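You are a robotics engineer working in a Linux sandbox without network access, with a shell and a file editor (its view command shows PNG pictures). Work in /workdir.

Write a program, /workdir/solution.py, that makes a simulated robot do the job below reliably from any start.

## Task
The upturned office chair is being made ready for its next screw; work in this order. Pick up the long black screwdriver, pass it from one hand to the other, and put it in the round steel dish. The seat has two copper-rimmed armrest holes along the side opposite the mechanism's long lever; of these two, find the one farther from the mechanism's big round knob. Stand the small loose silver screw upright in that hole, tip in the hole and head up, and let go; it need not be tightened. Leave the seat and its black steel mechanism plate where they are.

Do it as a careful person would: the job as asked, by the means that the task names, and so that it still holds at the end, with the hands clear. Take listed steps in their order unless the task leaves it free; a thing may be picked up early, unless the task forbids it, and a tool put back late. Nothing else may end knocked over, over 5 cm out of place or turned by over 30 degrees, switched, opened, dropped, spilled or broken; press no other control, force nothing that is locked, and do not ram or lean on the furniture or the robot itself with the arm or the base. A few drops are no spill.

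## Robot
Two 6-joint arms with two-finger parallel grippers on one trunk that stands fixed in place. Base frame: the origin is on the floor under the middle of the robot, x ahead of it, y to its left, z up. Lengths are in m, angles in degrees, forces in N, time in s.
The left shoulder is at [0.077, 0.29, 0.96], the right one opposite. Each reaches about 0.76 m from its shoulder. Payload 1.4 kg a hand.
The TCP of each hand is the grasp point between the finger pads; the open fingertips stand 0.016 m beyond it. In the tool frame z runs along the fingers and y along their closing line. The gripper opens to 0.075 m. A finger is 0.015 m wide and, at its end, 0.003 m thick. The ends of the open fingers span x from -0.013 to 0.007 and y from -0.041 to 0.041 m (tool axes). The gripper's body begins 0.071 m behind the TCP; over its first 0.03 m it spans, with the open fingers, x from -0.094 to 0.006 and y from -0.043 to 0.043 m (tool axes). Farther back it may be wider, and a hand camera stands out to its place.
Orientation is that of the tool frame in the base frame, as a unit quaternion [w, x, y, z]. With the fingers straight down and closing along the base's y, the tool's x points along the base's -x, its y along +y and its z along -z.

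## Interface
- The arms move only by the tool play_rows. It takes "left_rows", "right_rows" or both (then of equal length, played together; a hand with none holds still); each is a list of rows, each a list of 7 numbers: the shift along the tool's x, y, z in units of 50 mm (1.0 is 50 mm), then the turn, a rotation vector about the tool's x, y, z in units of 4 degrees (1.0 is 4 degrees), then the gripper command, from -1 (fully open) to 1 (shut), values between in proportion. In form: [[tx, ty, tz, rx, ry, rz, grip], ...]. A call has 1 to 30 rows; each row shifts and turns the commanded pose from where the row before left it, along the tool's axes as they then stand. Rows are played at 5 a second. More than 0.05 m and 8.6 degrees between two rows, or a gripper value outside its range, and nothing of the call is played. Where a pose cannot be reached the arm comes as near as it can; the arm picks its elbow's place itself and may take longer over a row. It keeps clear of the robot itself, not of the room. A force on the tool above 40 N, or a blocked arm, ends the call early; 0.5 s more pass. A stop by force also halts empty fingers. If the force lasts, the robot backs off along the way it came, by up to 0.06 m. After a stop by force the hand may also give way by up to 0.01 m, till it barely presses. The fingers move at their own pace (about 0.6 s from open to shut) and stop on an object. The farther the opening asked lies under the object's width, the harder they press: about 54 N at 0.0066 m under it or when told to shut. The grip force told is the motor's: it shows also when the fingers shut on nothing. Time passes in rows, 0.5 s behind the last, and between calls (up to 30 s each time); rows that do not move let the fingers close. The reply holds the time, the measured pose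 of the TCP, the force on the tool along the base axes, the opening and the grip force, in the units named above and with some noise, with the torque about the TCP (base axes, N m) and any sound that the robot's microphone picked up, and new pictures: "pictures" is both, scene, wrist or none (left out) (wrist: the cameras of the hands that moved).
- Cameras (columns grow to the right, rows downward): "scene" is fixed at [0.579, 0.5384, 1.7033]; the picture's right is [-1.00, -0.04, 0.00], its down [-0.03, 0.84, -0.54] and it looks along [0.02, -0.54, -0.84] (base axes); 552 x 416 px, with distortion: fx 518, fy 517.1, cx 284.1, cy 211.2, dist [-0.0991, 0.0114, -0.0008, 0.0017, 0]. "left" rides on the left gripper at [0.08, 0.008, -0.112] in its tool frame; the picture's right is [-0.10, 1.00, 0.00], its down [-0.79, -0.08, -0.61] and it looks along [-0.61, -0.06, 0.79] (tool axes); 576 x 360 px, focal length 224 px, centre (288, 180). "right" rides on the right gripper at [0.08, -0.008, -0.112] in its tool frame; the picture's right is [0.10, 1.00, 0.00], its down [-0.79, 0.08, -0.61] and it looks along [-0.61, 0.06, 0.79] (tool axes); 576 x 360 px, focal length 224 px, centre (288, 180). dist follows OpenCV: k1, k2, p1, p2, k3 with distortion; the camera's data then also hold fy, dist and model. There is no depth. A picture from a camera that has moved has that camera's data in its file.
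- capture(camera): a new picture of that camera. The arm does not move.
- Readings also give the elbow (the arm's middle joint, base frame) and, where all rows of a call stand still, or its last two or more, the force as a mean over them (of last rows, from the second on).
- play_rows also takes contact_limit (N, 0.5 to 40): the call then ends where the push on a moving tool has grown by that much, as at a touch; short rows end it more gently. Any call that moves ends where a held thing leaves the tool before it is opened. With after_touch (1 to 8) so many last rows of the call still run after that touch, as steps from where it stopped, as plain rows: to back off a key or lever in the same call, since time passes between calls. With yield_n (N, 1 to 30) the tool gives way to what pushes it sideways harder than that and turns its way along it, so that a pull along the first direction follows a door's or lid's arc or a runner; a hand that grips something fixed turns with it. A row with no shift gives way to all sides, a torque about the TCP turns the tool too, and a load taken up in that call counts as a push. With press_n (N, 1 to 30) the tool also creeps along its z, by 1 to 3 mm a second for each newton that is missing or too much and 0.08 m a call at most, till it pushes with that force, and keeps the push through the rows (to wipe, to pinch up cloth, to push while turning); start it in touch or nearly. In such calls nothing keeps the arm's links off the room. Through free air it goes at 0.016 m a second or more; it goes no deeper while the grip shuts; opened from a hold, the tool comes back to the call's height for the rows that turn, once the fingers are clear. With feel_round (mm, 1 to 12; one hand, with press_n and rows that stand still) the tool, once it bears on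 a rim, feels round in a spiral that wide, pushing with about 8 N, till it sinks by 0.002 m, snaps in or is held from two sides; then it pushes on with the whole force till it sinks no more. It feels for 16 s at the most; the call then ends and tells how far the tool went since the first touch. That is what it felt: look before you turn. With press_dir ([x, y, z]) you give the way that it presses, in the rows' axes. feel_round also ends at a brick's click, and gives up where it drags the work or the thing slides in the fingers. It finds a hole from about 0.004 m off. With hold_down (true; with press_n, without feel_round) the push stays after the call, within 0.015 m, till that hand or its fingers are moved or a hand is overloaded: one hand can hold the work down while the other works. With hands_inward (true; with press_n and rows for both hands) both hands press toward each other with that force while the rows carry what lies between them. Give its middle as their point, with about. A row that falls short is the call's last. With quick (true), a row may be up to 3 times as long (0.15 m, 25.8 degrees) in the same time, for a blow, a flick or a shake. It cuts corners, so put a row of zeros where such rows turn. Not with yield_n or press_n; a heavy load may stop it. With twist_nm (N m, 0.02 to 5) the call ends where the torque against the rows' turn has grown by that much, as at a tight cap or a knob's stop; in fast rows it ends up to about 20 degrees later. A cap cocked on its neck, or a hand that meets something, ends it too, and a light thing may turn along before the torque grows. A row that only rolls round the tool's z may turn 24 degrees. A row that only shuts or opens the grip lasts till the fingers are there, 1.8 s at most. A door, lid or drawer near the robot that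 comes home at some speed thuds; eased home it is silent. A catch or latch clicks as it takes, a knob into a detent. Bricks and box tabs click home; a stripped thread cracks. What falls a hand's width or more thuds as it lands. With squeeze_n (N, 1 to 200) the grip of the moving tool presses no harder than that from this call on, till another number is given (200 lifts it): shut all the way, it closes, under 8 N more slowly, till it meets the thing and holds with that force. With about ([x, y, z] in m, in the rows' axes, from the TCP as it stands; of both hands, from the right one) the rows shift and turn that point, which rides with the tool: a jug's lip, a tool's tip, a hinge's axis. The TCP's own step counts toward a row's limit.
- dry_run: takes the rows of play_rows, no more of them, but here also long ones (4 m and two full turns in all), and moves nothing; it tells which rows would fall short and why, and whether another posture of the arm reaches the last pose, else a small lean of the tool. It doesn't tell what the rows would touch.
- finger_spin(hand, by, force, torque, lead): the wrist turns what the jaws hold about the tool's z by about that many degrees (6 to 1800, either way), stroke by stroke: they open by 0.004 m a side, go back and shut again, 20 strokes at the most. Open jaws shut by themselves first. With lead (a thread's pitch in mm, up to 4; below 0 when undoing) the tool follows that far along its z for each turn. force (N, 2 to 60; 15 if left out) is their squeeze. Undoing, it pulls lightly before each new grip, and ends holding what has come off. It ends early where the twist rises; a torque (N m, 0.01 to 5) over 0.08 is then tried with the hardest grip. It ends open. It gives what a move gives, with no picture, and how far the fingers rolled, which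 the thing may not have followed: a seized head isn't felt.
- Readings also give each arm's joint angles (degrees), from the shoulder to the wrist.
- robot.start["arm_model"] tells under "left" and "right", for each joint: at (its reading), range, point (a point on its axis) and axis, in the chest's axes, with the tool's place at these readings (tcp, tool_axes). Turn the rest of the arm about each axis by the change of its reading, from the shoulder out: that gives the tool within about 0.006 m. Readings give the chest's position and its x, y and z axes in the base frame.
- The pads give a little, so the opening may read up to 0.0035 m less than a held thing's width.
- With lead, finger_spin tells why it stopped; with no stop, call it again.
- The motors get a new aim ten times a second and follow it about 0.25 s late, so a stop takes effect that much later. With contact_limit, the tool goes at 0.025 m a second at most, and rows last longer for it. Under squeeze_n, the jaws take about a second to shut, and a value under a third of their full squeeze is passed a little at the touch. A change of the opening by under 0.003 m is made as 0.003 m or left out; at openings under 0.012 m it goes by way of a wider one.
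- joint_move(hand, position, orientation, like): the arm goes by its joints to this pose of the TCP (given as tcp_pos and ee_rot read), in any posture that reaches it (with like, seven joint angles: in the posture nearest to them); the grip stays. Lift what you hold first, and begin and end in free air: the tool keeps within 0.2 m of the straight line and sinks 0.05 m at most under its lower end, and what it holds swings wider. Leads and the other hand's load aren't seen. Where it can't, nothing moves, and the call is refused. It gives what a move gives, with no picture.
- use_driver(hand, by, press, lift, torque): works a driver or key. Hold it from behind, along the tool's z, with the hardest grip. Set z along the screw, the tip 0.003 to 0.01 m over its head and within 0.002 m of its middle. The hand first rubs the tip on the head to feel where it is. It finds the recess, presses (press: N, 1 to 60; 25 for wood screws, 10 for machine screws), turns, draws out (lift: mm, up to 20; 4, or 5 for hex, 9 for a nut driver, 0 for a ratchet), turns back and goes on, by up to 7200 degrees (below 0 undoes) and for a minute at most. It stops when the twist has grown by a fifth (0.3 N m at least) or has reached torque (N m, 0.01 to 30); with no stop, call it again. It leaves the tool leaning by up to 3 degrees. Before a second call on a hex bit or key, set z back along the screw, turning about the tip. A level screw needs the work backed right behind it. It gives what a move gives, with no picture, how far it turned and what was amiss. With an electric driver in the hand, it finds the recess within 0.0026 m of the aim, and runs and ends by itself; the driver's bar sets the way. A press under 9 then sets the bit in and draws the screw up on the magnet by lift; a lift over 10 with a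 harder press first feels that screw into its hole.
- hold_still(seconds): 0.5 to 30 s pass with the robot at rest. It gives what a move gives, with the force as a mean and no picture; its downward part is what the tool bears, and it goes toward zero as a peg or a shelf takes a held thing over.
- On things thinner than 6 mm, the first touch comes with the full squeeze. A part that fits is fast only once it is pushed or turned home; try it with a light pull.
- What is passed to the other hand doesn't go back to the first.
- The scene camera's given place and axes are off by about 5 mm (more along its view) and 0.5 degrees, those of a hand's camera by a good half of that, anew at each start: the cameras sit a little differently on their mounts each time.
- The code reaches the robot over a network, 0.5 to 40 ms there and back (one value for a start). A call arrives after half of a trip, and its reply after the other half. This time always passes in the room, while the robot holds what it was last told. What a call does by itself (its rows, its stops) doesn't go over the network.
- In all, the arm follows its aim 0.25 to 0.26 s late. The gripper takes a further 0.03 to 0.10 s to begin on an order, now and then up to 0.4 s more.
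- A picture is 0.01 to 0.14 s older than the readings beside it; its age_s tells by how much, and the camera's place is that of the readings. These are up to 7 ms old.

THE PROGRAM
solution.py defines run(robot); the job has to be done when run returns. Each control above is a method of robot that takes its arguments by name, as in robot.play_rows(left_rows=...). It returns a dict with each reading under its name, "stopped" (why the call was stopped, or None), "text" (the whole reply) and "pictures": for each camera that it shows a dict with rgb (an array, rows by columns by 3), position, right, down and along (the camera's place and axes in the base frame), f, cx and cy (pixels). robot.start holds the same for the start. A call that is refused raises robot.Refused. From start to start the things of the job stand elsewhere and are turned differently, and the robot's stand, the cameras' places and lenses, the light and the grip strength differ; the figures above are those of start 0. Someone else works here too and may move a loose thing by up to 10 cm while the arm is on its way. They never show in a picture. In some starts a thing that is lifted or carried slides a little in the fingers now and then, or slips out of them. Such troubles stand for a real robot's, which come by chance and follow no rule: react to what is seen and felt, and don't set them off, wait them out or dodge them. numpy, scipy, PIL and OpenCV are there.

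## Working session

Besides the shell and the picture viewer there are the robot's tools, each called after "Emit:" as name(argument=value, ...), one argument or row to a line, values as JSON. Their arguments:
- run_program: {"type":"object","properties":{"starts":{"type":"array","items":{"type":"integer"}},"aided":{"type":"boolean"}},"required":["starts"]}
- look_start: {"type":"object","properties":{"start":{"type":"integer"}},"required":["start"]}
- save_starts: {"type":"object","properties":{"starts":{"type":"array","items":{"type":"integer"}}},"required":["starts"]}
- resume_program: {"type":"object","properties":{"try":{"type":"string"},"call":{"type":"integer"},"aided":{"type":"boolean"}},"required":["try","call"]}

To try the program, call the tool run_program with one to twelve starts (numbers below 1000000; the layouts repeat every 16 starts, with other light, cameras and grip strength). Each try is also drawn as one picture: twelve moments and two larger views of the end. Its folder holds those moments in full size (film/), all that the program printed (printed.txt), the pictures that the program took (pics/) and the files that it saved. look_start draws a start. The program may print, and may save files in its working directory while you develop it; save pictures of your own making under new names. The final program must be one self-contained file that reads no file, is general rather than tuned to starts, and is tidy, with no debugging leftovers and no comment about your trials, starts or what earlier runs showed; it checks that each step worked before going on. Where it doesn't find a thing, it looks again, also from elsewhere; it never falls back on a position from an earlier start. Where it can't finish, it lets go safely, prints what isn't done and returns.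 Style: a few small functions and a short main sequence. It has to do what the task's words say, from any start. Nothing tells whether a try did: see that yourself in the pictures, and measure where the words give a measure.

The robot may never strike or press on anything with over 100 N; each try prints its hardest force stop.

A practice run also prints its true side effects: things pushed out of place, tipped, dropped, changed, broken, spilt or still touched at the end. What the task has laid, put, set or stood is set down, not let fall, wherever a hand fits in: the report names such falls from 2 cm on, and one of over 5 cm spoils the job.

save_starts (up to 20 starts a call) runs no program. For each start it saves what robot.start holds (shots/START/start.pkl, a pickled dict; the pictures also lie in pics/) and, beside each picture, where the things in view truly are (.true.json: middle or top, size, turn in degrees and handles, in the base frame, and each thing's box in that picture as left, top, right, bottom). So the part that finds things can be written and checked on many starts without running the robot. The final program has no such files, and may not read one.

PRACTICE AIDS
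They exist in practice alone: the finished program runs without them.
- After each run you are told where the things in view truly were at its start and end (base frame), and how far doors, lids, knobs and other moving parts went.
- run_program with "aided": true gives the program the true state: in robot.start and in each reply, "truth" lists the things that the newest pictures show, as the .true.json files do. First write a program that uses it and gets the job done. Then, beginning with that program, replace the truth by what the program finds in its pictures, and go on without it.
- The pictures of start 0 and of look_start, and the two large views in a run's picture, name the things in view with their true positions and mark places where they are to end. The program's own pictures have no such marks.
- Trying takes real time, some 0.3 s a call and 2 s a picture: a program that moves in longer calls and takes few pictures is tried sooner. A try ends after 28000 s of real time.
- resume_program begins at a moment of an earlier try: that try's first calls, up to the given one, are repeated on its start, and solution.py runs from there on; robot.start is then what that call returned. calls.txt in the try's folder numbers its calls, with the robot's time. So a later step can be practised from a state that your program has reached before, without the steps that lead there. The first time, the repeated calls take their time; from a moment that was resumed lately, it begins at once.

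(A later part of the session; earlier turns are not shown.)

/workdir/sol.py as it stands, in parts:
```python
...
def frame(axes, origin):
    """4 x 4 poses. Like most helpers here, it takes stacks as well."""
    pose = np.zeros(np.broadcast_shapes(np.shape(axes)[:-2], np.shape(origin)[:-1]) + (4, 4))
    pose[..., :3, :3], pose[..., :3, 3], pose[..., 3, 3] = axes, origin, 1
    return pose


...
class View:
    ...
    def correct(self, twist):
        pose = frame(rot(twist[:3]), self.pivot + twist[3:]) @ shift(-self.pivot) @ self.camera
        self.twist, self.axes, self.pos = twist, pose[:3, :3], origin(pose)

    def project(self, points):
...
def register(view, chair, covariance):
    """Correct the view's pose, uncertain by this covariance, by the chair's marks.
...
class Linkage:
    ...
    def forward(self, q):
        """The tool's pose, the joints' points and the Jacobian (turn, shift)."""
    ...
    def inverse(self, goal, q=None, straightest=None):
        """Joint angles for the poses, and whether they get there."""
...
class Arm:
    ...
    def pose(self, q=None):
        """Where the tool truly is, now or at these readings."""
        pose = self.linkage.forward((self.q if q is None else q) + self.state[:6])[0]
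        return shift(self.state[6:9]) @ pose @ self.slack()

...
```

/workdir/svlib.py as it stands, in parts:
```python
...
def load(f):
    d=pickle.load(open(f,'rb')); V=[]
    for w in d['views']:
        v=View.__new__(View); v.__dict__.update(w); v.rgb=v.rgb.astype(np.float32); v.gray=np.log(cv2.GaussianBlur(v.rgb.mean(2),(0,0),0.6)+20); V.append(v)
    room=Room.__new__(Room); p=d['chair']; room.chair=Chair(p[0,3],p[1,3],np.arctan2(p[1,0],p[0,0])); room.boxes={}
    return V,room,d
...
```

Emit:
run_program(
  starts=[172,173,174,175,176,177,178,179,180,181,182,183],
  aided=true,
)

```text
start 172: the program ran to its end; ended at 236 s after 129 calls; force stops 0; side effects: none; picture: runs/035_start172/film.png
truly, at the start (base frame, m): black screwdriver middle [0.601, -0.23, 0.831], turned -84.0 degrees; screw dish middle [0.657, 0.07, 0.772], turned -5.0 degrees; loose screw middle [0.666, -0.117, 0.83], turned -56.0 degrees; chair seat middle [0.743, -0.28, 0.788], turned -90.0 degrees; chair mechanism middle [0.736, -0.269, 0.84], turned -90.0 degrees; castor socket middle [0.388, -0.216, 1.229], turned to -0.0 degrees (shut 0.0, open 360.0); leverless-side knobless-end plate screw middle [0.661, -0.164, 0.824], turned 90.0 degrees
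truly, at the end (base frame, m): black screwdriver middle [0.616, 0.086, 0.792], turned -23.0 degrees; screw dish middle [0.657, 0.07, 0.772], turned -5.0 degrees; loose screw middle [0.549, -0.182, 0.826], turned -17.0 degrees; chair seat middle [0.743, -0.28, 0.788], turned -90.0 degrees; chair mechanism middle [0.736, -0.269, 0.84], turned -90.0 degrees; leverless-side knob-end plate screw middle [0.661, -0.374, 0.824], turned 90.0 degrees; tilt tension knob middle [0.733, -0.347, 0.912], turned to 720.0 degrees (shut 0.0, open 1800.0); tilt housing middle [0.735, -0.288, 0.877], turned to -0.0 degrees (shut 0.0, open 12.0); castor socket middle [0.583, -0.575, 1.229], turned to -0.0 degrees (shut 0.0, open 360.0); castor socket middle [0.388, -0.216, 1.229], turned to -0.0 degrees (shut 0.0, open 360.0); leverless-side knobless-end plate screw middle [0.661, -0.164, 0.824], turned 90.0 degrees; cream curtain cloth middle [0.763, 0.45, 0.751], its own corners [[0.501, 0.65, 0.714], [0.494, 0.279, 0.744], [1.019, 0.29, 0.751], [1.043, 0.654, 0.75]], 99% lying open; gas lift middle [0.733, -0.261, 1.113], slid to 0.07 (shut 0.0, open 0.1); tilt lock middle [0.786, -0.262, 0.852], slid to 0.0 (shut 0.0, open 0.012); leatherette sheet middle [0.753, 0.274, 0.75], its own corners [[0.482, 0.45, 0.738], [0.529, 0.082, 0.751], [1.01, 0.092, 0.75], [1.03, 0.47, 0.75]], 100% lying open; star base middle [0.733, -0.261, 1.191], turned to 40.0 degrees (shut 0.0, open 360.0)
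truly, parts that move: castor socket turns from 0 (shut) to 360 (open) degrees: -0 at the start, -0 to -0 on the way, -0 at the end; tilt tension knob turns from 0 (shut) to 1800 (open) degrees: 720 at the start, 720 to 720 on the way, 720 at the end; tilt housing turns from 0 (shut) to 12 (open) degrees: -0 at the start, -0 to -0 on the way, -0 at the end; castor socket turns from 0 (shut) to 360 (open) degrees: -0 at the start, -0 to -0 on the way, -0 at the end; castor socket turns from 0 (shut) to 360 (open) degrees: -0 at the start, -0 to -0 on the way, -0 at the end; tilt lock slides from 0 (shut) to 12 (open) mm: 0 at the start, 0 to 0 on the way, 0 at the end; gas lift slides from 0 (shut) to 100 (open) mm: 70 at the start, 70 to 70 on the way, 70 at the end; star base turns from 0 (shut) to 360 (open) degrees: 40 at the start, 40 to 40 on the way, 40 at the end

start 173: the program ran to its end; ended at 208 s after 113 calls; force stops 0; side effects: none; picture: runs/035_start173/film.png
truly, at the start (base frame, m): black screwdriver middle [0.701, -0.08, 0.831], turned -84.0 degrees; screw dish middle [0.82, 0.237, 0.772], turned 103.0 degrees; loose screw middle [0.626, -0.073, 0.83], turned -64.0 degrees; chair seat middle [0.843, -0.13, 0.788], turned -90.0 degrees; chair mechanism middle [0.836, -0.119, 0.84], turned -90.0 degrees; castor socket middle [0.488, -0.066, 1.229], turned to -0.0 degrees (shut 0.0, open 360.0)
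truly, at the end (base frame, m): black screwdriver middle [0.777, 0.242, 0.792], turned -3.0 degrees; screw dish middle [0.82, 0.237, 0.772], turned 103.0 degrees; loose screw middle [0.649, -0.032, 0.826], turned -62.0 degrees; chair seat middle [0.843, -0.13, 0.788], turned -90.0 degrees; chair mechanism middle [0.836, -0.119, 0.84], turned -90.0 degrees; castor socket middle [0.683, -0.425, 1.229], turned to -0.0 degrees (shut 0.0, open 360.0); leverless-side knob-end plate screw middle [0.761, -0.224, 0.824], turned 90.0 degrees
truly, parts that move: castor socket turns from 0 (shut) to 360 (open) degrees: -0 at the start, -0 to -0 on the way, -0 at the end; castor socket turns from 0 (shut) to 360 (open) degrees: -0 at the start, -0 to -0 on the way, -0 at the end; castor socket turns from 0 (shut) to 360 (open) degrees: -0 at the start, -0 to -0 on the way, -0 at the end; tilt housing turns from 0 (shut) to 12 (open) degrees: -0 at the start, -0 to -0 on the way, -0 at the end; tilt lock slides from 0 (shut) to 12 (open) mm: 0 at the start, 0 to 0 on the way, 0 at the end; gas lift slides from 0 (shut) to 100 (open) mm: 70 at the start, 70 to 70 on the way, 70 at the end; tilt tension knob turns from 0 (shut) to 1800 (open) degrees: 720 at the start, 720 to 720 on the way, 720 at the end; castor socket turns from 0 (shut) to 360 (open) degrees: -0 at the start, -0 to -0 on the way, -0 at the end

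start 174: the program ran to its end; ended at 195 s after 102 calls; force stops 0; side effects: none; picture: runs/035_start174/film.png
truly, at the start (base frame, m): black screwdriver middle [0.601, -0.18, 0.831], turned -84.0 degrees; screw dish middle [0.725, 0.13, 0.772], turned -90.0 degrees; loose screw middle [0.562, -0.013, 0.83], turned -94.0 degrees; chair seat middle [0.743, -0.23, 0.788], turned -90.0 degrees; chair mechanism middle [0.736, -0.219, 0.84], turned -90.0 degrees
truly, at the end (base frame, m): black screwdriver middle [0.689, 0.137, 0.791], turned -14.0 degrees; screw dish middle [0.725, 0.13, 0.772], turned -90.0 degrees; loose screw middle [0.55, -0.132, 0.826], turned -113.0 degrees; chair seat middle [0.743, -0.23, 0.788], turned -90.0 degrees; chair mechanism middle [0.736, -0.219, 0.84], turned -90.0 degrees; leverless-side knob-end plate screw middle [0.661, -0.324, 0.824], turned 90.0 degrees; tilt tension knob middle [0.733, -0.297, 0.912], turned to 720.0 degrees (shut 0.0, open 1800.0); tilt housing middle [0.735, -0.238, 0.877], turned to -0.0 degrees (shut 0.0, open 12.0); cream curtain cloth middle [0.763, 0.5, 0.751], its own corners [[0.501, 0.7, 0.714], [0.494, 0.329, 0.744], [1.019, 0.34, 0.751], [1.043, 0.704, 0.75]], 99% lying open; leatherette sheet middle [0.753, 0.324, 0.75], its own corners [[0.482, 0.5, 0.738], [0.529, 0.132, 0.751], [1.01, 0.142, 0.75], [1.03, 0.52, 0.75]], 100% lying open; leverless-side knobless-end plate screw middle [0.661, -0.114, 0.824], turned 90.0 degrees; gas lift middle [0.733, -0.211, 1.113], slid to 0.07 (shut 0.0, open 0.1); tilt lock middle [0.786, -0.212, 0.852], slid to 0.0 (shut 0.0, open 0.012)
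truly, parts that move: tilt tension knob turns from 0 (shut) to 1800 (open) degrees: 720 at the start, 720 to 720 on the way, 720 at the end; tilt housing turns from 0 (shut) to 12 (open) degrees: -0 at the start, -0 to -0 on the way, -0 at the end; gas lift slides from 0 (shut) to 100 (open) mm: 70 at the start, 70 to 70 on the way, 70 at the end; tilt lock slides from 0 (shut) to 12 (open) mm: 0 at the start, 0 to 0 on the way, 0 at the end; castor socket turns from 0 (shut) to 360 (open) degrees: -0 at the start, -0 to -0 on the way, -0 at the end; star base turns from 0 (shut) to 360 (open) degrees: 40 at the start, 40 to 40 on the way, 40 at the end; height lever turns from 0 (shut) to 7 (open) degrees: -0 at the start, -0 to -0 on the way, -0 at the end

start 175: the program ran to its end; ended at 283 s after 171 calls; force stops 0; side effects: none; picture: runs/035_start175/film.png
truly, at the start (base frame, m): black screwdriver middle [0.651, -0.28, 0.831], turned -84.0 degrees; screw dish middle [0.663, 0.032, 0.772], turned -93.0 degrees; loose screw middle [0.718, -0.125, 0.83], turned -124.0 degrees; chair seat middle [0.793, -0.33, 0.788], turned -90.0 degrees; chair mechanism middle [0.786, -0.319, 0.84], turned -90.0 degrees; castor socket middle [0.438, -0.266, 1.229], turned to -0.0 degrees (shut 0.0, open 360.0)
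truly, at the end (base frame, m): black screwdriver middle [0.626, 0.047, 0.791], turned -23.0 degrees; screw dish middle [0.663, 0.031, 0.772], turned -92.0 degrees; loose screw middle [0.599, -0.232, 0.826], turned -127.0 degrees; chair seat middle [0.793, -0.33, 0.788], turned -90.0 degrees; chair mechanism middle [0.786, -0.319, 0.84], turned -90.0 degrees; leverless-side knob-end plate screw middle [0.711, -0.424, 0.824], turned 90.0 degrees; castor socket middle [0.438, -0.266, 1.229], turned to -0.0 degrees (shut 0.0, open 360.0); tilt tension knob middle [0.783, -0.397, 0.912], turned to 720.0 degrees (shut 0.0, open 1800.0); tilt housing middle [0.785, -0.338, 0.877], turned to -0.0 degrees (shut 0.0, open 12.0); leverless-side knobless-end plate screw middle [0.711, -0.214, 0.824], turned 90.0 degrees; gas lift middle [0.783, -0.311, 1.113], slid to 0.0699 (shut 0.0, open 0.1); cream curtain cloth middle [0.813, 0.4, 0.751], its own corners [[0.551, 0.6, 0.714], [0.544, 0.229, 0.744], [1.069, 0.24, 0.751], [1.093, 0.604, 0.75]], 99% lying open
truly, parts that move: castor socket turns from 0 (shut) to 360 (open) degrees: -0 at the start, -0 to -0 on the way, -0 at the end; tilt tension knob turns from 0 (shut) to 1800 (open) degrees: 720 at the start, 720 to 720 on the way, 720 at the end; tilt housing turns from 0 (shut) to 12 (open) degrees: -0 at the start, -0 to -0 on the way, -0 at the end; gas lift slides from 0 (shut) to 100 (open) mm: 70 at the start, 69.9 to 70 on the way, 69.9 at the end; tilt lock slides from 0 (shut) to 12 (open) mm: 0 at the start, 0 to 0 on the way, 0 at the end; castor socket turns from 0 (shut) to 360 (open) degrees: -0 at the start, -0 to -0 on the way, -0 at the end; castor socket turns from 0 (shut) to 360 (open) degrees: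 -0 at the start, -0 to -0 on the way, -0 at the end; star base turns from 0 (shut) to 360 (open) degrees: 40 at the start, 40 to 40 on the way, 40 at the end

start 176: the program ran to its end; ended at 206 s after 112 calls; force stops 0; side effects: none; picture: runs/035_start176/film.png
truly, at the start (base frame, m): black screwdriver middle [0.651, -0.13, 0.831], turned -84.0 degrees; screw dish middle [0.641, 0.18, 0.772], turned 173.0 degrees; loose screw middle [0.676, 0.017, 0.83], turned -132.0 degrees; chair seat middle [0.793, -0.18, 0.788], turned -90.0 degrees; chair mechanism middle [0.786, -0.169, 0.84], turned -90.0 degrees; castor socket middle [0.438, -0.116, 1.229], turned to -0.0 degrees (shut 0.0, open 360.0); castor socket middle [0.633, -0.475, 1.229], turned to -0.0 degrees (shut 0.0, open 360.0)
truly, at the end (base frame, m): black screwdriver middle [0.608, 0.187, 0.791], turned -10.0 degrees; screw dish middle [0.641, 0.18, 0.772], turned 173.0 degrees; loose screw middle [0.599, -0.082, 0.826], turned -138.0 degrees; chair seat middle [0.793, -0.18, 0.788], turned -90.0 degrees; chair mechanism middle [0.786, -0.169, 0.84], turned -90.0 degrees; leverless-side knob-end plate screw middle [0.711, -0.274, 0.824], turned 90.0 degrees; castor socket middle [0.633, -0.475, 1.229], turned to -0.0 degrees (shut 0.0, open 360.0); tilt tension knob middle [0.783, -0.247, 0.912], turned to 720.0 degrees (shut 0.0, open 1800.0); leatherette sheet middle [0.803, 0.374, 0.75], its own corners [[0.531, 0.55, 0.738], [0.579, 0.182, 0.75], [1.06, 0.192, 0.75], [1.08, 0.57, 0.75]], 100% lying open; castor socket middle [0.438, -0.116, 1.229], turned to -0.0 degrees (shut 0.0, open 360.0)
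truly, parts that move: castor socket turns from 0 (shut) to 360 (open) degrees: -0 at the start, -0 to -0 on the way, -0 at the end; castor socket turns from 0 (shut) to 360 (open) degrees: -0 at the start, -0 to -0 on the way, -0 at the end; tilt tension knob turns from 0 (shut) to 1800 (open) degrees: 720 at the start, 720 to 720 on the way, 720 at the end; tilt housing turns from 0 (shut) to 12 (open) degrees: -0 at the start, -0 to -0 on the way, -0 at the end; tilt lock slides from 0 (shut) to 12 (open) mm: 0 at the start, 0 to 0 on the way, 0 at the end; gas lift slides from 0 (shut) to 100 (open) mm: 70 at the start, 70 to 70 on the way, 70 at the end; star base turns from 0 (shut) to 360 (open) degrees: 40 at the start, 40 to 40 on the way, 40 at the end; castor socket turns from 0 (shut) to 360 (open) degrees: -0 at the start, -0 to -0 on the way, -0 at the end

start 177: the program ran to its end; ended at 280 s after 143 calls; force stops 0; side effects: none; picture: runs/035_start177/film.png
truly, at the start (base frame, m): black screwdriver middle [0.651, -0.18, 0.831], turned -84.0 degrees; screw dish middle [0.709, 0.132, 0.772], turned 85.0 degrees; loose screw middle [0.573, -0.111, 0.83], turned 112.0 degrees; chair seat middle [0.793, -0.23, 0.788], turned -90.0 degrees; chair mechanism middle [0.786, -0.219, 0.84], turned -90.0 degrees; castor socket middle [0.438, -0.166, 1.229], turned to -0.0 degrees (shut 0.0, open 360.0)
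truly, at the end (base frame, m): black screwdriver middle [0.673, 0.141, 0.791], turned -14.0 degrees; screw dish middle [0.71, 0.132, 0.772], turned 85.0 degrees; loose screw middle [0.599, -0.132, 0.826], turned 109.0 degrees; chair seat middle [0.793, -0.23, 0.788], turned -90.0 degrees; chair mechanism middle [0.786, -0.219, 0.84], turned -90.0 degrees; leverless-side knob-end plate screw middle [0.711, -0.324, 0.824], turned 90.0 degrees; tilt tension knob middle [0.783, -0.297, 0.912], turned to 720.0 degrees (shut 0.0, open 1800.0); castor socket middle [0.438, -0.166, 1.229], turned to -0.0 degrees (shut 0.0, open 360.0); tilt housing middle [0.785, -0.238, 0.877], turned to -0.0 degrees (shut 0.0, open 12.0); cream curtain cloth middle [0.813, 0.5, 0.751], its own corners [[0.551, 0.7, 0.714], [0.544, 0.329, 0.744], [1.069, 0.34, 0.751], [1.093, 0.704, 0.75]], 99% lying open; leatherette sheet middle [0.803, 0.324, 0.75], its own corners [[0.532, 0.5, 0.738], [0.579, 0.132, 0.751], [1.06, 0.142, 0.75], [1.08, 0.52, 0.75]], 100% lying open
truly, parts that move: castor socket turns from 0 (shut) to 360 (open) degrees: -0 at the start, -0 to -0 on the way, -0 at the end; tilt tension knob turns from 0 (shut) to 1800 (open) degrees: 720 at the start, 720 to 720 on the way, 720 at the end; tilt housing turns from 0 (shut) to 12 (open) degrees: -0 at the start, -0 to -0 on the way, -0 at the end; tilt lock slides from 0 (shut) to 12 (open) mm: 0 at the start, 0 to 0 on the way, 0 at the end; gas lift slides from 0 (shut) to 100 (open) mm: 70 at the start, 69.9 to 70 on the way, 69.9 at the end; castor socket turns from 0 (shut) to 360 (open) degrees: -0 at the start, -0 to -0 on the way, -0 at the end; star base turns from 0 (shut) to 360 (open) degrees: 40 at the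 start, 40 to 40 on the way, 40 at the end; castor socket turns from 0 (shut) to 360 (open) degrees: -0 at the start, -0 to -0 on the way, -0 at the end
STOP call 26 play_rows stopped in row 9 (right hand): the held thing left the tool; the commanded pose is now the measured one

start 178: the program ran to its end; ended at 233 s after 123 calls; force stops 0; side effects: none; picture: runs/035_start178/film.png
truly, at the start (base frame, m): black screwdriver middle [0.651, -0.23, 0.831], turned -84.0 degrees; screw dish middle [0.726, 0.078, 0.772], turned 82.0 degrees; loose screw middle [0.679, -0.084, 0.83], turned -67.0 degrees; chair seat middle [0.793, -0.28, 0.788], turned -90.0 degrees; chair mechanism middle [0.786, -0.269, 0.84], turned -90.0 degrees; castor socket middle [0.438, -0.216, 1.229], turned to -0.0 degrees (shut 0.0, open 360.0)
truly, at the end (base frame, m): black screwdriver middle [0.693, 0.089, 0.79], turned -18.0 degrees; screw dish middle [0.726, 0.078, 0.772], turned 82.0 degrees; loose screw middle [0.599, -0.182, 0.826], turned -65.0 degrees; chair seat middle [0.793, -0.28, 0.788], turned -90.0 degrees; chair mechanism middle [0.786, -0.269, 0.84], turned -90.0 degrees; leverless-side knob-end plate screw middle [0.711, -0.374, 0.824], turned 90.0 degrees; castor socket middle [0.438, -0.216, 1.229], turned to -0.0 degrees (shut 0.0, open 360.0); tilt tension knob middle [0.783, -0.347, 0.912], turned to 720.0 degrees (shut 0.0, open 1800.0); tilt housing middle [0.785, -0.288, 0.877], turned to -0.0 degrees (shut 0.0, open 12.0); leverless-side knobless-end plate screw middle [0.711, -0.164, 0.824], turned 90.0 degrees; cream curtain cloth middle [0.813, 0.45, 0.751], its own corners [[0.551, 0.65, 0.714], [0.544, 0.279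, 0.744], [1.069, 0.29, 0.751], [1.093, 0.654, 0.75]], 99% lying open
truly, parts that move: castor socket turns from 0 (shut) to 360 (open) degrees: -0 at the start, -0 to -0 on the way, -0 at the end; tilt tension knob turns from 0 (shut) to 1800 (open) degrees: 720 at the start, 720 to 720 on the way, 720 at the end; tilt housing turns from 0 (shut) to 12 (open) degrees: -0 at the start, -0 to -0 on the way, -0 at the end; gas lift slides from 0 (shut) to 100 (open) mm: 70 at the start, 70 to 70 on the way, 70 at the end; tilt lock slides from 0 (shut) to 12 (open) mm: 0 at the start, 0 to 0 on the way, 0 at the end; castor socket turns from 0 (shut) to 360 (open) degrees: -0 at the start, -0 to -0 on the way, -0 at the end; castor socket turns from 0 (shut) to 360 (open) degrees: -0 at the start, -0 to -0 on the way, -0 at the end; star base turns from 0 (shut) to 360 (open) degrees: 40 at the start, 40 to 40 on the way, 40 at the end

start 179: the program ran to its end; ended at 211 s after 110 calls; force stops 0; side effects: none; picture: runs/035_start179/film.png
truly, at the start (base frame, m): black screwdriver middle [0.651, -0.23, 0.831], turned -84.0 degrees; screw dish middle [0.676, 0.076, 0.772], turned 8.0 degrees; loose screw middle [0.708, -0.069, 0.83], turned -165.0 degrees; chair seat middle [0.793, -0.28, 0.788], turned -90.0 degrees; chair mechanism middle [0.786, -0.269, 0.84], turned -90.0 degrees; castor socket middle [0.438, -0.216, 1.229], turned to -0.0 degrees (shut 0.0, open 360.0)
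truly, at the end (base frame, m): black screwdriver middle [0.638, 0.09, 0.791], turned -21.0 degrees; screw dish middle [0.676, 0.076, 0.772], turned 7.0 degrees; loose screw middle [0.599, -0.182, 0.826], turned -175.0 degrees; chair seat middle [0.793, -0.28, 0.788], turned -90.0 degrees; chair mechanism middle [0.786, -0.269, 0.84], turned -90.0 degrees; leverless-side knob-end plate screw middle [0.711, -0.374, 0.824], turned 90.0 degrees; castor socket middle [0.438, -0.216, 1.229], turned to -0.0 degrees (shut 0.0, open 360.0); tilt tension knob middle [0.783, -0.347, 0.912], turned to 720.0 degrees (shut 0.0, open 1800.0); tilt housing middle [0.785, -0.288, 0.877], turned to -0.0 degrees (shut 0.0, open 12.0); leverless-side knobless-end plate screw middle [0.711, -0.164, 0.824], turned 90.0 degrees; cream curtain cloth middle [0.813, 0.45, 0.751], its own corners [[0.551, 0.65, 0.714], [0.544, 0.279, 0.744], [1.069, 0.29, 0.751], [1.093, 0.654, 0.75]], 99% lying open; gas lift middle [0.783, -0.261, 1.113], slid to 0.07 (shut 0.0, open 0.1)
truly, parts that move: castor socket turns from 0 (shut) to 360 (open) degrees: -0 at the start, -0 to -0 on the way, -0 at the end; tilt tension knob turns from 0 (shut) to 1800 (open) degrees: 720 at the start, 720 to 720 on the way, 720 at the end; tilt housing turns from 0 (shut) to 12 (open) degrees: -0 at the start, -0 to -0 on the way, -0 at the end; gas lift slides from 0 (shut) to 100 (open) mm: 70 at the start, 70 to 70 on the way, 70 at the end; tilt lock slides from 0 (shut) to 12 (open) mm: 0 at the start, 0 to 0 on the way, 0 at the end; castor socket turns from 0 (shut) to 360 (open) degrees: -0 at the start, -0 to -0 on the way, -0 at the end; castor socket turns from 0 (shut) to 360 (open) degrees: -0 at the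 start, -0 to -0 on the way, -0 at the end; star base turns from 0 (shut) to 360 (open) degrees: 40 at the start, 40 to 40 on the way, 40 at the end

start 180: the program ran to its end; ended at 333 s after 211 calls; force stops 0; side effects: none; picture: runs/035_start180/film.png
truly, at the start (base frame, m): black screwdriver middle [0.601, -0.08, 0.831], turned -84.0 degrees; screw dish middle [0.636, 0.219, 0.772], turned 1.0 degrees; loose screw middle [0.535, 0.015, 0.83], turned 164.0 degrees; chair seat middle [0.743, -0.13, 0.788], turned -90.0 degrees; chair mechanism middle [0.736, -0.119, 0.84], turned -90.0 degrees; castor socket middle [0.388, -0.066, 1.229], turned to -0.0 degrees (shut 0.0, open 360.0); castor socket middle [0.67, 0.231, 1.229], turned to -0.0 degrees (shut 0.0, open 360.0); leverless-side knobless-end plate screw middle [0.661, -0.014, 0.824], turned 90.0 degrees
truly, at the end (base frame, m): black screwdriver middle [0.604, 0.223, 0.791], turned -8.0 degrees; screw dish middle [0.636, 0.219, 0.772], turned 0.0 degrees; loose screw middle [0.549, -0.032, 0.826], turned 161.0 degrees; chair seat middle [0.743, -0.13, 0.788], turned -90.0 degrees; chair mechanism middle [0.736, -0.119, 0.84], turned -90.0 degrees; leatherette sheet middle [0.753, 0.424, 0.75], its own corners [[0.482, 0.6, 0.738], [0.529, 0.232, 0.751], [1.01, 0.242, 0.75], [1.03, 0.62, 0.75]], 100% lying open; tilt tension knob middle [0.733, -0.197, 0.912], turned to 720.0 degrees (shut 0.0, open 1800.0); cream curtain cloth middle [0.763, 0.6, 0.751], its own corners [[0.501, 0.8, 0.714], [0.494, 0.429, 0.744], [1.019, 0.44, 0.751], [1.043, 0.804, 0.75]], 99% lying open; castor socket middle [0.67, 0.231, 1.229], turned to -0.0 degrees (shut 0.0, open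 360.0); tilt housing middle [0.735, -0.138, 0.877], turned to -0.0 degrees (shut 0.0, open 12.0)
truly, parts that move: castor socket turns from 0 (shut) to 360 (open) degrees: -0 at the start, -0 to -0 on the way, -0 at the end; castor socket turns from 0 (shut) to 360 (open) degrees: -0 at the start, -0 to -0 on the way, -0 at the end; tilt tension knob turns from 0 (shut) to 1800 (open) degrees: 720 at the start, 720 to 720 on the way, 720 at the end; tilt housing turns from 0 (shut) to 12 (open) degrees: -0 at the start, -0 to -0 on the way, -0 at the end; castor socket turns from 0 (shut) to 360 (open) degrees: -0 at the start, -0 to -0 on the way, -0 at the end; tilt lock slides from 0 (shut) to 12 (open) mm: 0 at the start, 0 to 0 on the way, 0 at the end; gas lift slides from 0 (shut) to 100 (open) mm: 70 at the start, 69.8 to 70 on the way, 69.8 at the end; star base turns from 0 (shut) to 360 (open) degrees: 40 at the start, 40 to 40 on the way, 40 at the end

start 181: the program ran to its end; ended at 297 s after 93 calls; force stops 0; side effects: none; picture: runs/035_start181/film.png
truly, at the start (base frame, m): black screwdriver middle [0.701, -0.18, 0.831], turned -84.0 degrees; screw dish middle [0.752, 0.136, 0.772], turned 179.0 degrees; loose screw middle [0.707, -0.003, 0.83], turned -147.0 degrees; chair seat middle [0.843, -0.23, 0.788], turned -90.0 degrees; chair mechanism middle [0.836, -0.219, 0.84], turned -90.0 degrees; castor socket middle [0.488, -0.166, 1.229], turned to -0.0 degrees (shut 0.0, open 360.0)
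truly, at the end (base frame, m): black screwdriver middle [0.701, -0.18, 0.831], turned -84.0 degrees; screw dish middle [0.752, 0.136, 0.772], turned 179.0 degrees; loose screw middle [0.707, -0.003, 0.83], turned -147.0 degrees; leverless-side knobless-end armrest nut middle [0.649, -0.132, 0.819], turned -90.0 degrees; chair seat middle [0.843, -0.23, 0.788], turned -90.0 degrees; chair mechanism middle [0.836, -0.219, 0.84], turned -90.0 degrees; leverless-side knob-end plate screw middle [0.761, -0.324, 0.824], turned 90.0 degrees; castor socket middle [0.488, -0.166, 1.229], turned to -0.0 degrees (shut 0.0, open 360.0); tilt tension knob middle [0.833, -0.297, 0.912], turned to 720.0 degrees (shut 0.0, open 1800.0)
truly, parts that move: castor socket turns from 0 (shut) to 360 (open) degrees: -0 at the start, -0 to -0 on the way, -0 at the end; tilt tension knob turns from 0 (shut) to 1800 (open) degrees: 720 at the start, 720 to 720 on the way, 720 at the end; tilt housing turns from 0 (shut) to 12 (open) degrees: -0 at the start, -0 to -0 on the way, -0 at the end; tilt lock slides from 0 (shut) to 12 (open) mm: 0 at the start, 0 to 0 on the way, 0 at the end; gas lift slides from 0 (shut) to 100 (open) mm: 70 at the start, 70 to 70 on the way, 70 at the end; castor socket turns from 0 (shut) to 360 (open) degrees: -0 at the start, -0 to -0 on the way, -0 at the end; castor socket turns from 0 (shut) to 360 (open) degrees: -0 at the start, -0 to -0 on the way, -0 at the end; star base turns from 0 (shut) to 360 (open) degrees: 40 at the start, 40 to 40 on the way, 40 at the end
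Stopped because the screwdriver is no longer where it was. Not done: Pick up the screwdriver and pass it to the other hand. Put the screwdriver in the dish. Stand the screw in its hole.

start 182: the program ran to its end; ended at 205 s after 106 calls; force stops 0; side effects: none; picture: runs/035_start182/film.png
truly, at the start (base frame, m): black screwdriver middle [0.601, -0.28, 0.831], turned -84.0 degrees; screw dish middle [0.65, 0.02, 0.772], turned -90.0 degrees; loose screw middle [0.639, -0.135, 0.83], turned -2.0 degrees; chair seat middle [0.743, -0.33, 0.788], turned -90.0 degrees; chair mechanism middle [0.736, -0.319, 0.84], turned -90.0 degrees; castor socket middle [0.388, -0.266, 1.229], turned to -0.0 degrees (shut 0.0, open 360.0)
truly, at the end (base frame, m): black screwdriver middle [0.614, 0.037, 0.792], turned -25.0 degrees; screw dish middle [0.651, 0.02, 0.772], turned -90.0 degrees; loose screw middle [0.549, -0.232, 0.826], turned 24.0 degrees; chair seat middle [0.743, -0.33, 0.788], turned -90.0 degrees; chair mechanism middle [0.736, -0.319, 0.84], turned -90.0 degrees; leverless-side knob-end plate screw middle [0.661, -0.424, 0.824], turned 90.0 degrees; tilt tension knob middle [0.733, -0.397, 0.912], turned to 720.0 degrees (shut 0.0, open 1800.0); tilt housing middle [0.735, -0.338, 0.877], turned to -0.0 degrees (shut 0.0, open 12.0); castor socket middle [0.388, -0.266, 1.229], turned to -0.0 degrees (shut 0.0, open 360.0); leverless-side knobless-end plate screw middle [0.661, -0.214, 0.824], turned 90.0 degrees; gas lift middle [0.733, -0.311, 1.113], slid to 0.07 (shut 0.0, open 0.1); cream curtain cloth middle [0.763, 0.4, 0.751], its own corners [[0.501, 0.6, 0.714], [0.494, 0.229, 0.744], [1.019, 0.24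, 0.751], [1.043, 0.604, 0.75]], 99% lying open; star base middle [0.733, -0.311, 1.191], turned to 40.0 degrees (shut 0.0, open 360.0); leatherette sheet middle [0.753, 0.224, 0.75], its own corners [[0.482, 0.4, 0.738], [0.529, 0.032, 0.751], [1.01, 0.042, 0.75], [1.03, 0.42, 0.75]], 100% lying open
truly, parts that move: castor socket turns from 0 (shut) to 360 (open) degrees: -0 at the start, -0 to -0 on the way, -0 at the end; tilt tension knob turns from 0 (shut) to 1800 (open) degrees: 720 at the start, 720 to 720 on the way, 720 at the end; tilt housing turns from 0 (shut) to 12 (open) degrees: -0 at the start, -0 to -0 on the way, -0 at the end; gas lift slides from 0 (shut) to 100 (open) mm: 70 at the start, 70 to 70 on the way, 70 at the end; star base turns from 0 (shut) to 360 (open) degrees: 40 at the start, 40 to 40 on the way, 40 at the end; castor socket turns from 0 (shut) to 360 (open) degrees: -0 at the start, -0 to -0 on the way, -0 at the end; castor socket turns from 0 (shut) to 360 (open) degrees: -0 at the start, -0 to -0 on the way, -0 at the end; height lever turns from 0 (shut) to 7 (open) degrees: -0 at the start, -0 to -0 on the way, -0 at the end

start 183: the program ran to its end; ended at 212 s after 108 calls; force stops 0; side effects: none; picture: runs/035_start183/film.png
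truly, at the start (base frame, m): black screwdriver middle [0.601, -0.23, 0.831], turned -84.0 degrees; screw dish middle [0.65, 0.07, 0.772], turned -90.0 degrees; loose screw middle [0.66, -0.079, 0.83], turned -141.0 degrees; chair seat middle [0.743, -0.28, 0.788], turned -90.0 degrees; chair mechanism middle [0.736, -0.269, 0.84], turned -90.0 degrees; castor socket middle [0.388, -0.216, 1.229], turned to -0.0 degrees (shut 0.0, open 360.0); leverless-side knobless-end plate screw middle [0.661, -0.164, 0.824], turned 90.0 degrees
truly, at the end (base frame, m): black screwdriver middle [0.622, 0.084, 0.791], turned -20.0 degrees; screw dish middle [0.651, 0.07, 0.772], turned -89.0 degrees; loose screw middle [0.549, -0.182, 0.826], turned -120.0 degrees; chair seat middle [0.743, -0.28, 0.788], turned -90.0 degrees; chair mechanism middle [0.736, -0.269, 0.84], turned -90.0 degrees; leverless-side knob-end plate screw middle [0.661, -0.374, 0.824], turned 90.0 degrees; tilt tension knob middle [0.733, -0.347, 0.912], turned to 720.0 degrees (shut 0.0, open 1800.0); tilt housing middle [0.735, -0.288, 0.877], turned to -0.0 degrees (shut 0.0, open 12.0); castor socket middle [0.583, -0.575, 1.229], turned to -0.0 degrees (shut 0.0, open 360.0); castor socket middle [0.388, -0.216, 1.229], turned to -0.0 degrees (shut 0.0, open 360.0); leverless-side knobless-end plate screw middle [0.661, -0.164, 0.824], turned 90.0 degrees; cream curtain cloth middle [0.763, 0.45, 0.751], its own corners [[0.501, 0.65, 0.714], [0.494, 0.279, 0.744], [1.019, 0.29, 0.751], [1.043, 0.654, 0.75]], 99% lying open; gas lift middle [0.733, -0.261, 1.113], slid to 0.0699 (shut 0.0, open 0.1); leatherette sheet middle [0.753, 0.274, 0.75], its own corners [[0.482, 0.45, 0.738], [0.529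, 0.082, 0.751], [1.01, 0.092, 0.75], [1.03, 0.47, 0.75]], 100% lying open; tilt lock middle [0.786, -0.262, 0.852], slid to 0.0 (shut 0.0, open 0.012); star base middle [0.733, -0.261, 1.191], turned to 40.0 degrees (shut 0.0, open 360.0)
truly, parts that move: castor socket turns from 0 (shut) to 360 (open) degrees: -0 at the start, -0 to -0 on the way, -0 at the end; tilt tension knob turns from 0 (shut) to 1800 (open) degrees: 720 at the start, 720 to 720 on the way, 720 at the end; tilt housing turns from 0 (shut) to 12 (open) degrees: -0 at the start, -0 to -0 on the way, -0 at the end; castor socket turns from 0 (shut) to 360 (open) degrees: -0 at the start, -0 to -0 on the way, -0 at the end; castor socket turns from 0 (shut) to 360 (open) degrees: -0 at the start, -0 to -0 on the way, -0 at the end; gas lift slides from 0 (shut) to 100 (open) mm: 70 at the start, 69.9 to 70 on the way, 69.9 at the end; tilt lock slides from 0 (shut) to 12 (open) mm: 0 at the start, 0 to 0 on the way, 0 at the end; star base turns from 0 (shut) to 360 (open) degrees: 40 at the start, 40 to 40 on the way, 40 at the end
```

```bash
cd /workdir && python3 trouble.py 035 | cut -c1-260; python3 margins.py 035; cut -c1-130 runs/035_start181/notes.txt | head -16; python3 fits.py 035_start181 0 11; cat fits.py
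```

```text
035_start172 130 taps [1] missed 0 | [0] right TIGHT [-20.9 -16.1 -11.4  -6.6  -1.7   1.2   2.7   4.3   6.1
035_start173 114 taps [1] missed 0
035_start174 103 taps [1] missed 0
035_start175 172 taps [9] missed 0
035_start176 113 taps [1] missed 0
035_start177 144 taps [3] missed 0 | [26] FAILED the screwdriver slipped out of the right hand
035_start178 124 taps [4] missed 0
035_start179 111 taps [2] missed 0
035_start180 212 taps [3] missed 1 | [168] FAILED the screw does not go into the hole
035_start181 94 taps [] missed 0 | [14] FAILED the screwdriver is no longer where it was | [27] FAILED the screwdriver is no longer where it was | [40] FAILED the screwdriver is no longer where it was | [53] FAILED the screwdriver is no longer where it was | [
035_start182 107 taps [1] missed 0
035_start183 109 taps [1] missed 0 | [0] right TIGHT [-20.5 -14.   -7.4  -0.6   7.6  16.9  26.8  37.1  47.8
mount         n 24 med  0.95  low 0.92(035:178) 0.92(035:179) 0.94(035:172) 0.94(035:175)
dish          n 46 med  0.76  low 0.42(035:177) 0.47(035:180) 0.50(035:178) 0.58(035:176)
standing      n 30 med  1.10  low 0.35(035:181) 0.40(035:181) 0.41(035:181) 0.41(035:181)
driver        n 19 med  0.65  low 0.26(035:181) 0.29(035:181) 0.29(035:181) 0.29(035:181)
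refit_driver  n 31 med  0.65  low 0.18(035:181) 0.18(035:181) 0.19(035:181) 0.20(035:181)
gauged        n 33 med  0.40  low 0.24(035:180) 0.26(035:176) 0.28(035:172) 0.31(035:178)
taker         n 22 med  0.69  low 0.61(035:172) 0.63(035:172) 0.63(035:176) 0.66(035:176)
laid          n 11 med  0.80  low 0.72(035:173) 0.74(035:177) 0.75(035:174) 0.77(035:175)
plan          n 11 med -0.25  low -2.45(035:175) -1.33(035:179) -1.07(035:172) -0.47(035:183)
refit_screw   n 22 med  0.97  low 0.88(035:176) 0.90(035:175) 0.90(035:178) 0.90(035:179)
held          n 12 med  0.66  low 0.59(035:173) 0.59(035:175) 0.61(035:179) 0.61(035:182)
-lean         n 11 med -0.80  low -1.40(035:175) -1.30(035:179) -1.20(035:176) -1.10(035:182)
-truelean     n 11 med -0.00  low -0.00(035:172) -0.00(035:173) -0.00(035:174) -0.00(035:175)
stands        n 11 med  0.95  low 0.69(035:179) 0.74(035:177) 0.91(035:175) 0.91(035:182)
-seenlean     n 11 med -0.00  low -5.00(035:182) -2.00(035:179) -1.00(035:177) -0.00(035:172)
[2] right mount [-3.9 -1.2 -0.4] [0.97, 0.95]
[4] left mount [-3.3 -2.2  1.9] [0.98, 0.97]
[5] dish 0.71 err [-0.4 -0.7  0. ] tilt 1
[12] standing 0.43 err [ 0.3 -0.9  0.3] tilt 0
[12] driver 0.26 [0.89, 0.28, 0.78] err [ 0.4 -2.9 -0.2] tilt 5
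[12] pick spin -35 lean 5 merit -1.64
[14] refit 0.18 err [ 1.2 -3.  -0.2] tilt 5
[14] FAILED the screwdriver is no longer where it was
[25] standing 0.42 err [ 0.5 -0.8  0.3] tilt 0
[25] driver 0.31 [0.92, 0.29, 0.77] err [ 0.7 -2.4 -0.2] tilt 5
[25] pick spin -35 lean 5 merit -1.64
[27] refit 0.19 err [ 0.8 -3.4 -0.2] tilt 5
[27] FAILED the screwdriver is no longer where it was
[38] standing 0.41 err [ 1.2 -0.9  0.3] tilt 0
[38] driver 0.31 [0.92, 0.31, 0.77] err [-0.5  0.2 -0.2] tilt 5
[38] pick spin -35 lean 5 merit -1.63
50
import sys,cv2,numpy as np,glob
# fits.py runprefix first last
F=sorted(glob.glob(f'runs/{sys.argv[1]}/fits/*.png') or glob.glob(f'runs/{sys.argv[1]}*/fits/*.png'),key=lambda f:int(f.split('/')[-1][:-4]))
print(len(F)); F=F[int(sys.argv[2]):int(sys.argv[3]) if len(sys.argv)>3 else None]
ims=[cv2.imread(f) for f in F]; cols=min(5,len(ims))
while len(ims)%cols: ims.append(np.zeros_like(ims[0]))
cv2.imwrite('viz/m.png',np.vstack([np.hstack(ims[i:i+cols]) for i in range(0,len(ims),cols)]))
```

View /workdir/viz/m.png

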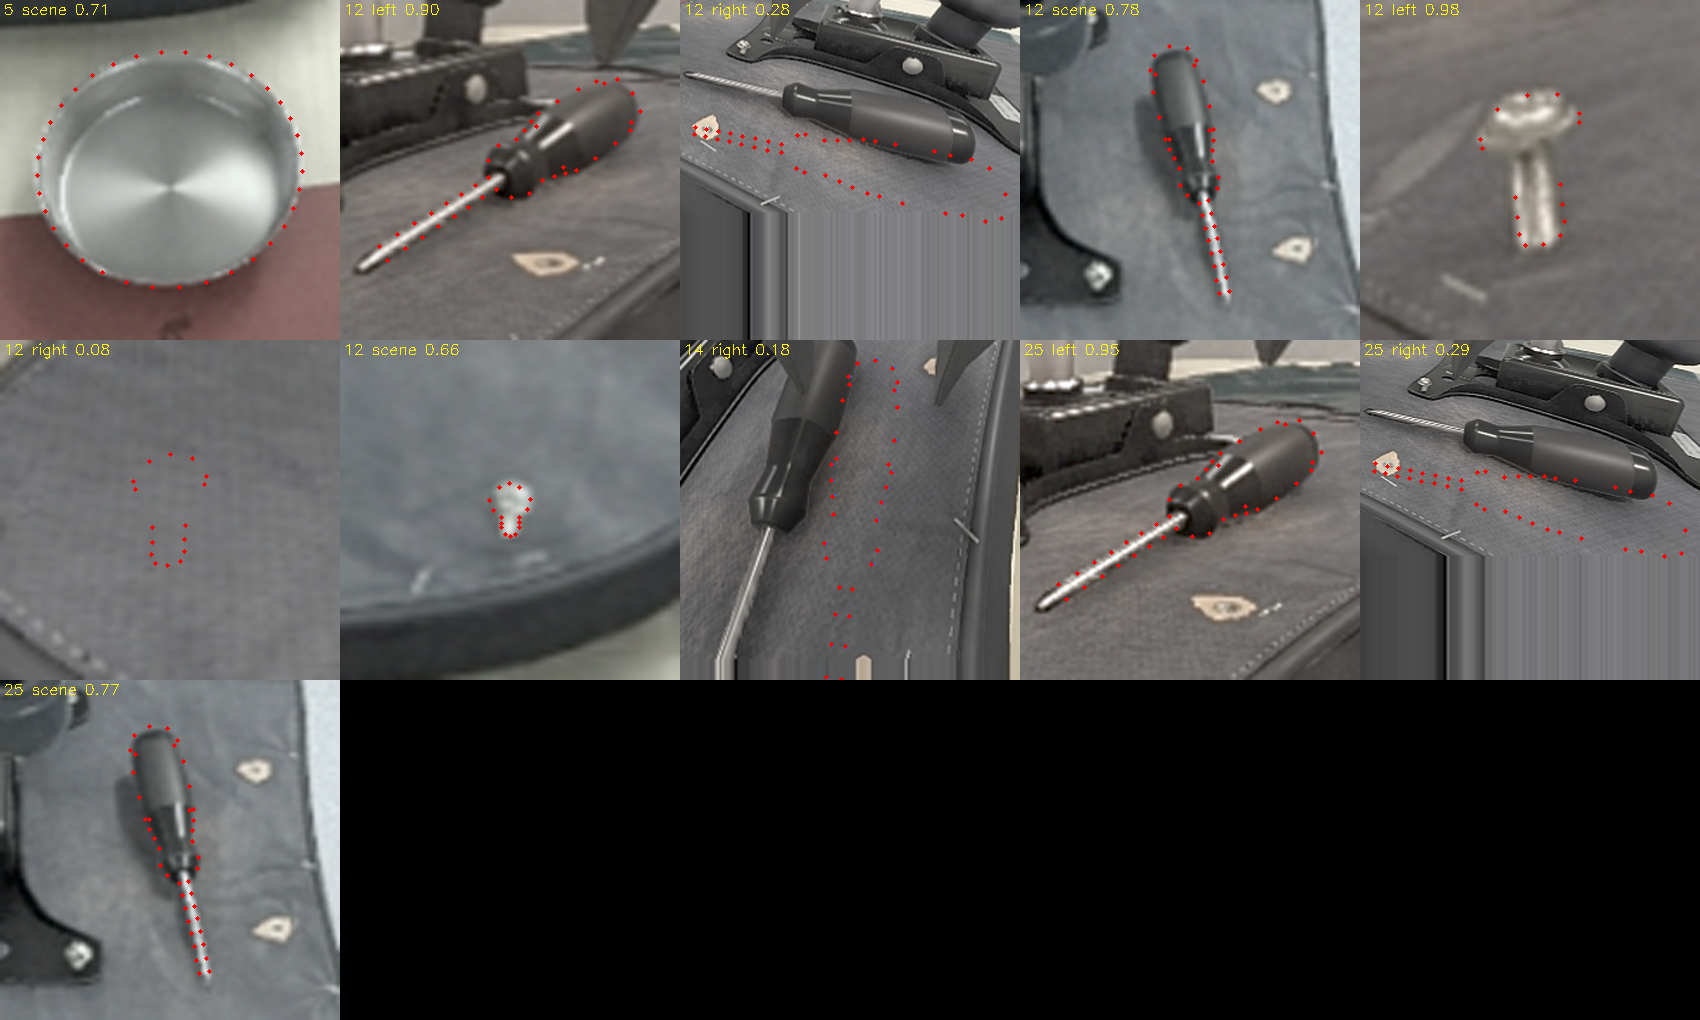

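```bash
cd /workdir && cat > t32.py <<'EOF'
import sys; from svlib import *
f=sys.argv[1]; V,room,d=load(f); ims=[]
for v in V[:2]:
    print(v.side,v.marks_seen,'twist',v.twist[:3]/DEG,v.twist[3:]/MM,getattr(v,'chosen',[0,0,0])[0],getattr(v,'chosen',[0,0,0])[2],'sd',np.sqrt(np.diag(v.after))/np.repeat([DEG,MM],3))
    im=cv2.resize((255*(v.rgb/255)**0.8).astype(np.uint8),None,fx=1.5,fy=1.5,interpolation=cv2.INTER_CUBIC)
    tw=v.twist.copy()
    for t,col in (np.zeros(6),(0,160,255)),(tw,(255,0,0)):
        v.correct(t)
        for i,m in enumerate(room.chair.marks):
            p=np.int32(np.clip((v.project(m.mean(0))+.5)*1.5,-999,2999)); cv2.circle(im,tuple(p),5,col,1)
    ims.append(im[::-1,::-1,::-1])
cv2.imwrite('viz/m.png',np.hstack(ims))
EOF
python3 t32.py runs/035_start181/sv_012.pkl
```

```text
left 8 twist [ 2.31  1.11 -1.8 ] [-7.49  8.07 -9.63] [0, 1, 4, 13, 14, 6, 15, 12] 31.296768979365165 sd [0.16 0.23 0.16 0.58 0.45 0.48]
right 0 twist [0. 0. 0.] [0. 0. 0.] 0 0 sd [ 2.8   2.53  3.01 13.1  14.44 12.09]
```

View /workdir/viz/m.png

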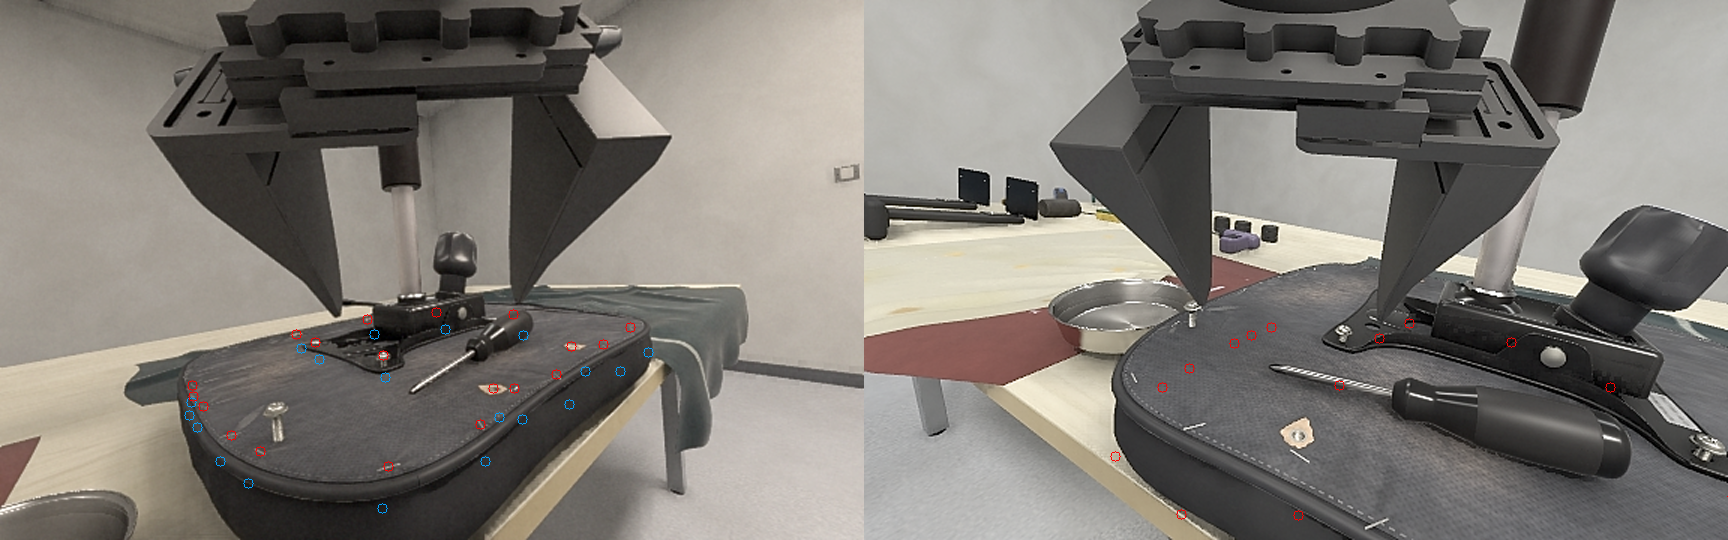

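```bash
cd /workdir && cat > t33.py <<'EOF'
# first look of each arm in each run: prior covariance, result under several inflations
import sys; from svlib import *
sol.note=lambda *a:None
def first(d):
    fs=sorted(glob.glob(d+'/sv_*.pkl'))
    if not fs: return
    V,room,_=load(fs[0]); log,_=pickle.load(open(d+'/log.pkl','rb'))
    class F: start=log[0][2]
    for v in V[:2]:
        arm=Arm(F,v.side,room); q,ok=arm.linkage.inverse(frame((v.camera@inv(arm.mount))[:3,:3],v.pivot)); arm.q=q; pose=arm.pose()
        slope=np.hstack([arm.linkage.forward(q)[2],np.eye(6)[:,3:],np.kron(np.eye(2),pose[:3,:3])])
        yield v,room,slope@arm.covariance@slope.T,slope,arm
if __name__=='__main__':
  S=[]
  for d in sorted(sum([glob.glob(f'runs/{p}*') for p in sys.argv[1:]],[])):
    for v,room,C,slope,arm in first(d):
        o=''
        for k in 1,4:
            v.correct(np.zeros(6)); v.chosen=0,0,0; _,n=register(v,room.chair,C*k); t=v.twist
            o+=' | x%d n%2d m%3.0f chi %.1f'%(k,n,v.chosen[2],t@inv(C)@t)
        st=arm.covariance@slope.T@inv(C)@t; S.append(st/np.r_[[DEG]*6,[MM]*3,[DEG]*3,[MM]*3])
        if t@inv(C)@t>12 or n<5 or v.marks_seen<5: print(d[5:],v.side,v.marks_seen,o,t[:3]/DEG,t[3:]/MM,S[-1][:9].round(1))
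  S=np.array(S); print(len(S),'mean',S.mean(0)[:9],'\nsd',S.std(0)[:9],'\nmax',np.abs(S).max(0)[:9])
EOF
python3 t33.py 029 03
```

```text
029_start133 right 4  | x1 n 4 m  8 chi 15.2 | x4 n 4 m  9 chi 17.2 [-3.55  5.47  1.49] [  8.41  -1.06 -25.18] [ 0.3  0.9  0.8  4.7  1.1 -2.7 26.1  3.7  0.6]
029_start139 right 4  | x1 n 4 m 12 chi 2.8 | x4 n 4 m  9 chi 3.6 [-4.49 -2.61  2.05] [ 3.22 -1.34 -1.86] [ 0.2 -0.  -0.   0.4  1.9 -5.2  0.1  4.5  0.2]
029_start140 right 0  | x1 n 0 m  0 chi 0.0 | x4 n 0 m  0 chi 0.0 [0. 0. 0.] [0. 0. 0.] [0. 0. 0. 0. 0. 0. 0. 0. 0.]
030_start149 right 8  | x1 n 8 m 22 chi 15.1 | x4 n 8 m 23 chi 15.6 [-3.79  5.54  1.56] [  2.28   1.33 -24.52] [ 0.4  0.8  0.8  5.1  1.2 -2.8 20.6  5.1  0.8]
032_start154 right 7  | x1 n 7 m  9 chi 15.1 | x4 n 7 m 11 chi 15.5 [-3.54  3.74  0.7 ] [ 17.89 -23.75 -22.35] [-0.7  1.1  0.6  3.   1.  -2.9 27.5 -9.9 -0.4]
034_start154 right 8  | x1 n 8 m 14 chi 17.6 | x4 n 8 m 16 chi 24.2 [-3.23  5.53  1.16] [ 20.43 -23.96 -23.15] [ -0.7   1.    0.5   4.6   0.3  -2.7  35.3 -11.2   0.6]
034_start170 right 5  | x1 n 5 m  7 chi 11.5 | x4 n 5 m  7 chi 12.8 [-3.6   4.81  1.61] [  6.57  -9.75 -22.35] [-0.1  0.9  0.6  4.2  0.5 -2.9 22.  -1.4  0.3]
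035_start181 right 0  | x1 n 0 m  0 chi 0.0 | x4 n 0 m  0 chi 0.0 [0. 0. 0.] [0. 0. 0.] [0. 0. 0. 0. 0. 0. 0. 0. 0.]
72 mean [ 0.02  0.26  0.28  0.42  0.53 -0.79  0.15  0.74 -0.38] 
sd [ 0.33  0.32  0.25  1.83  1.06  2.11 12.18  7.17  0.48] 
max [ 0.87  1.09  0.84  5.1   3.21  5.61 35.35 20.29  1.2 ]
```

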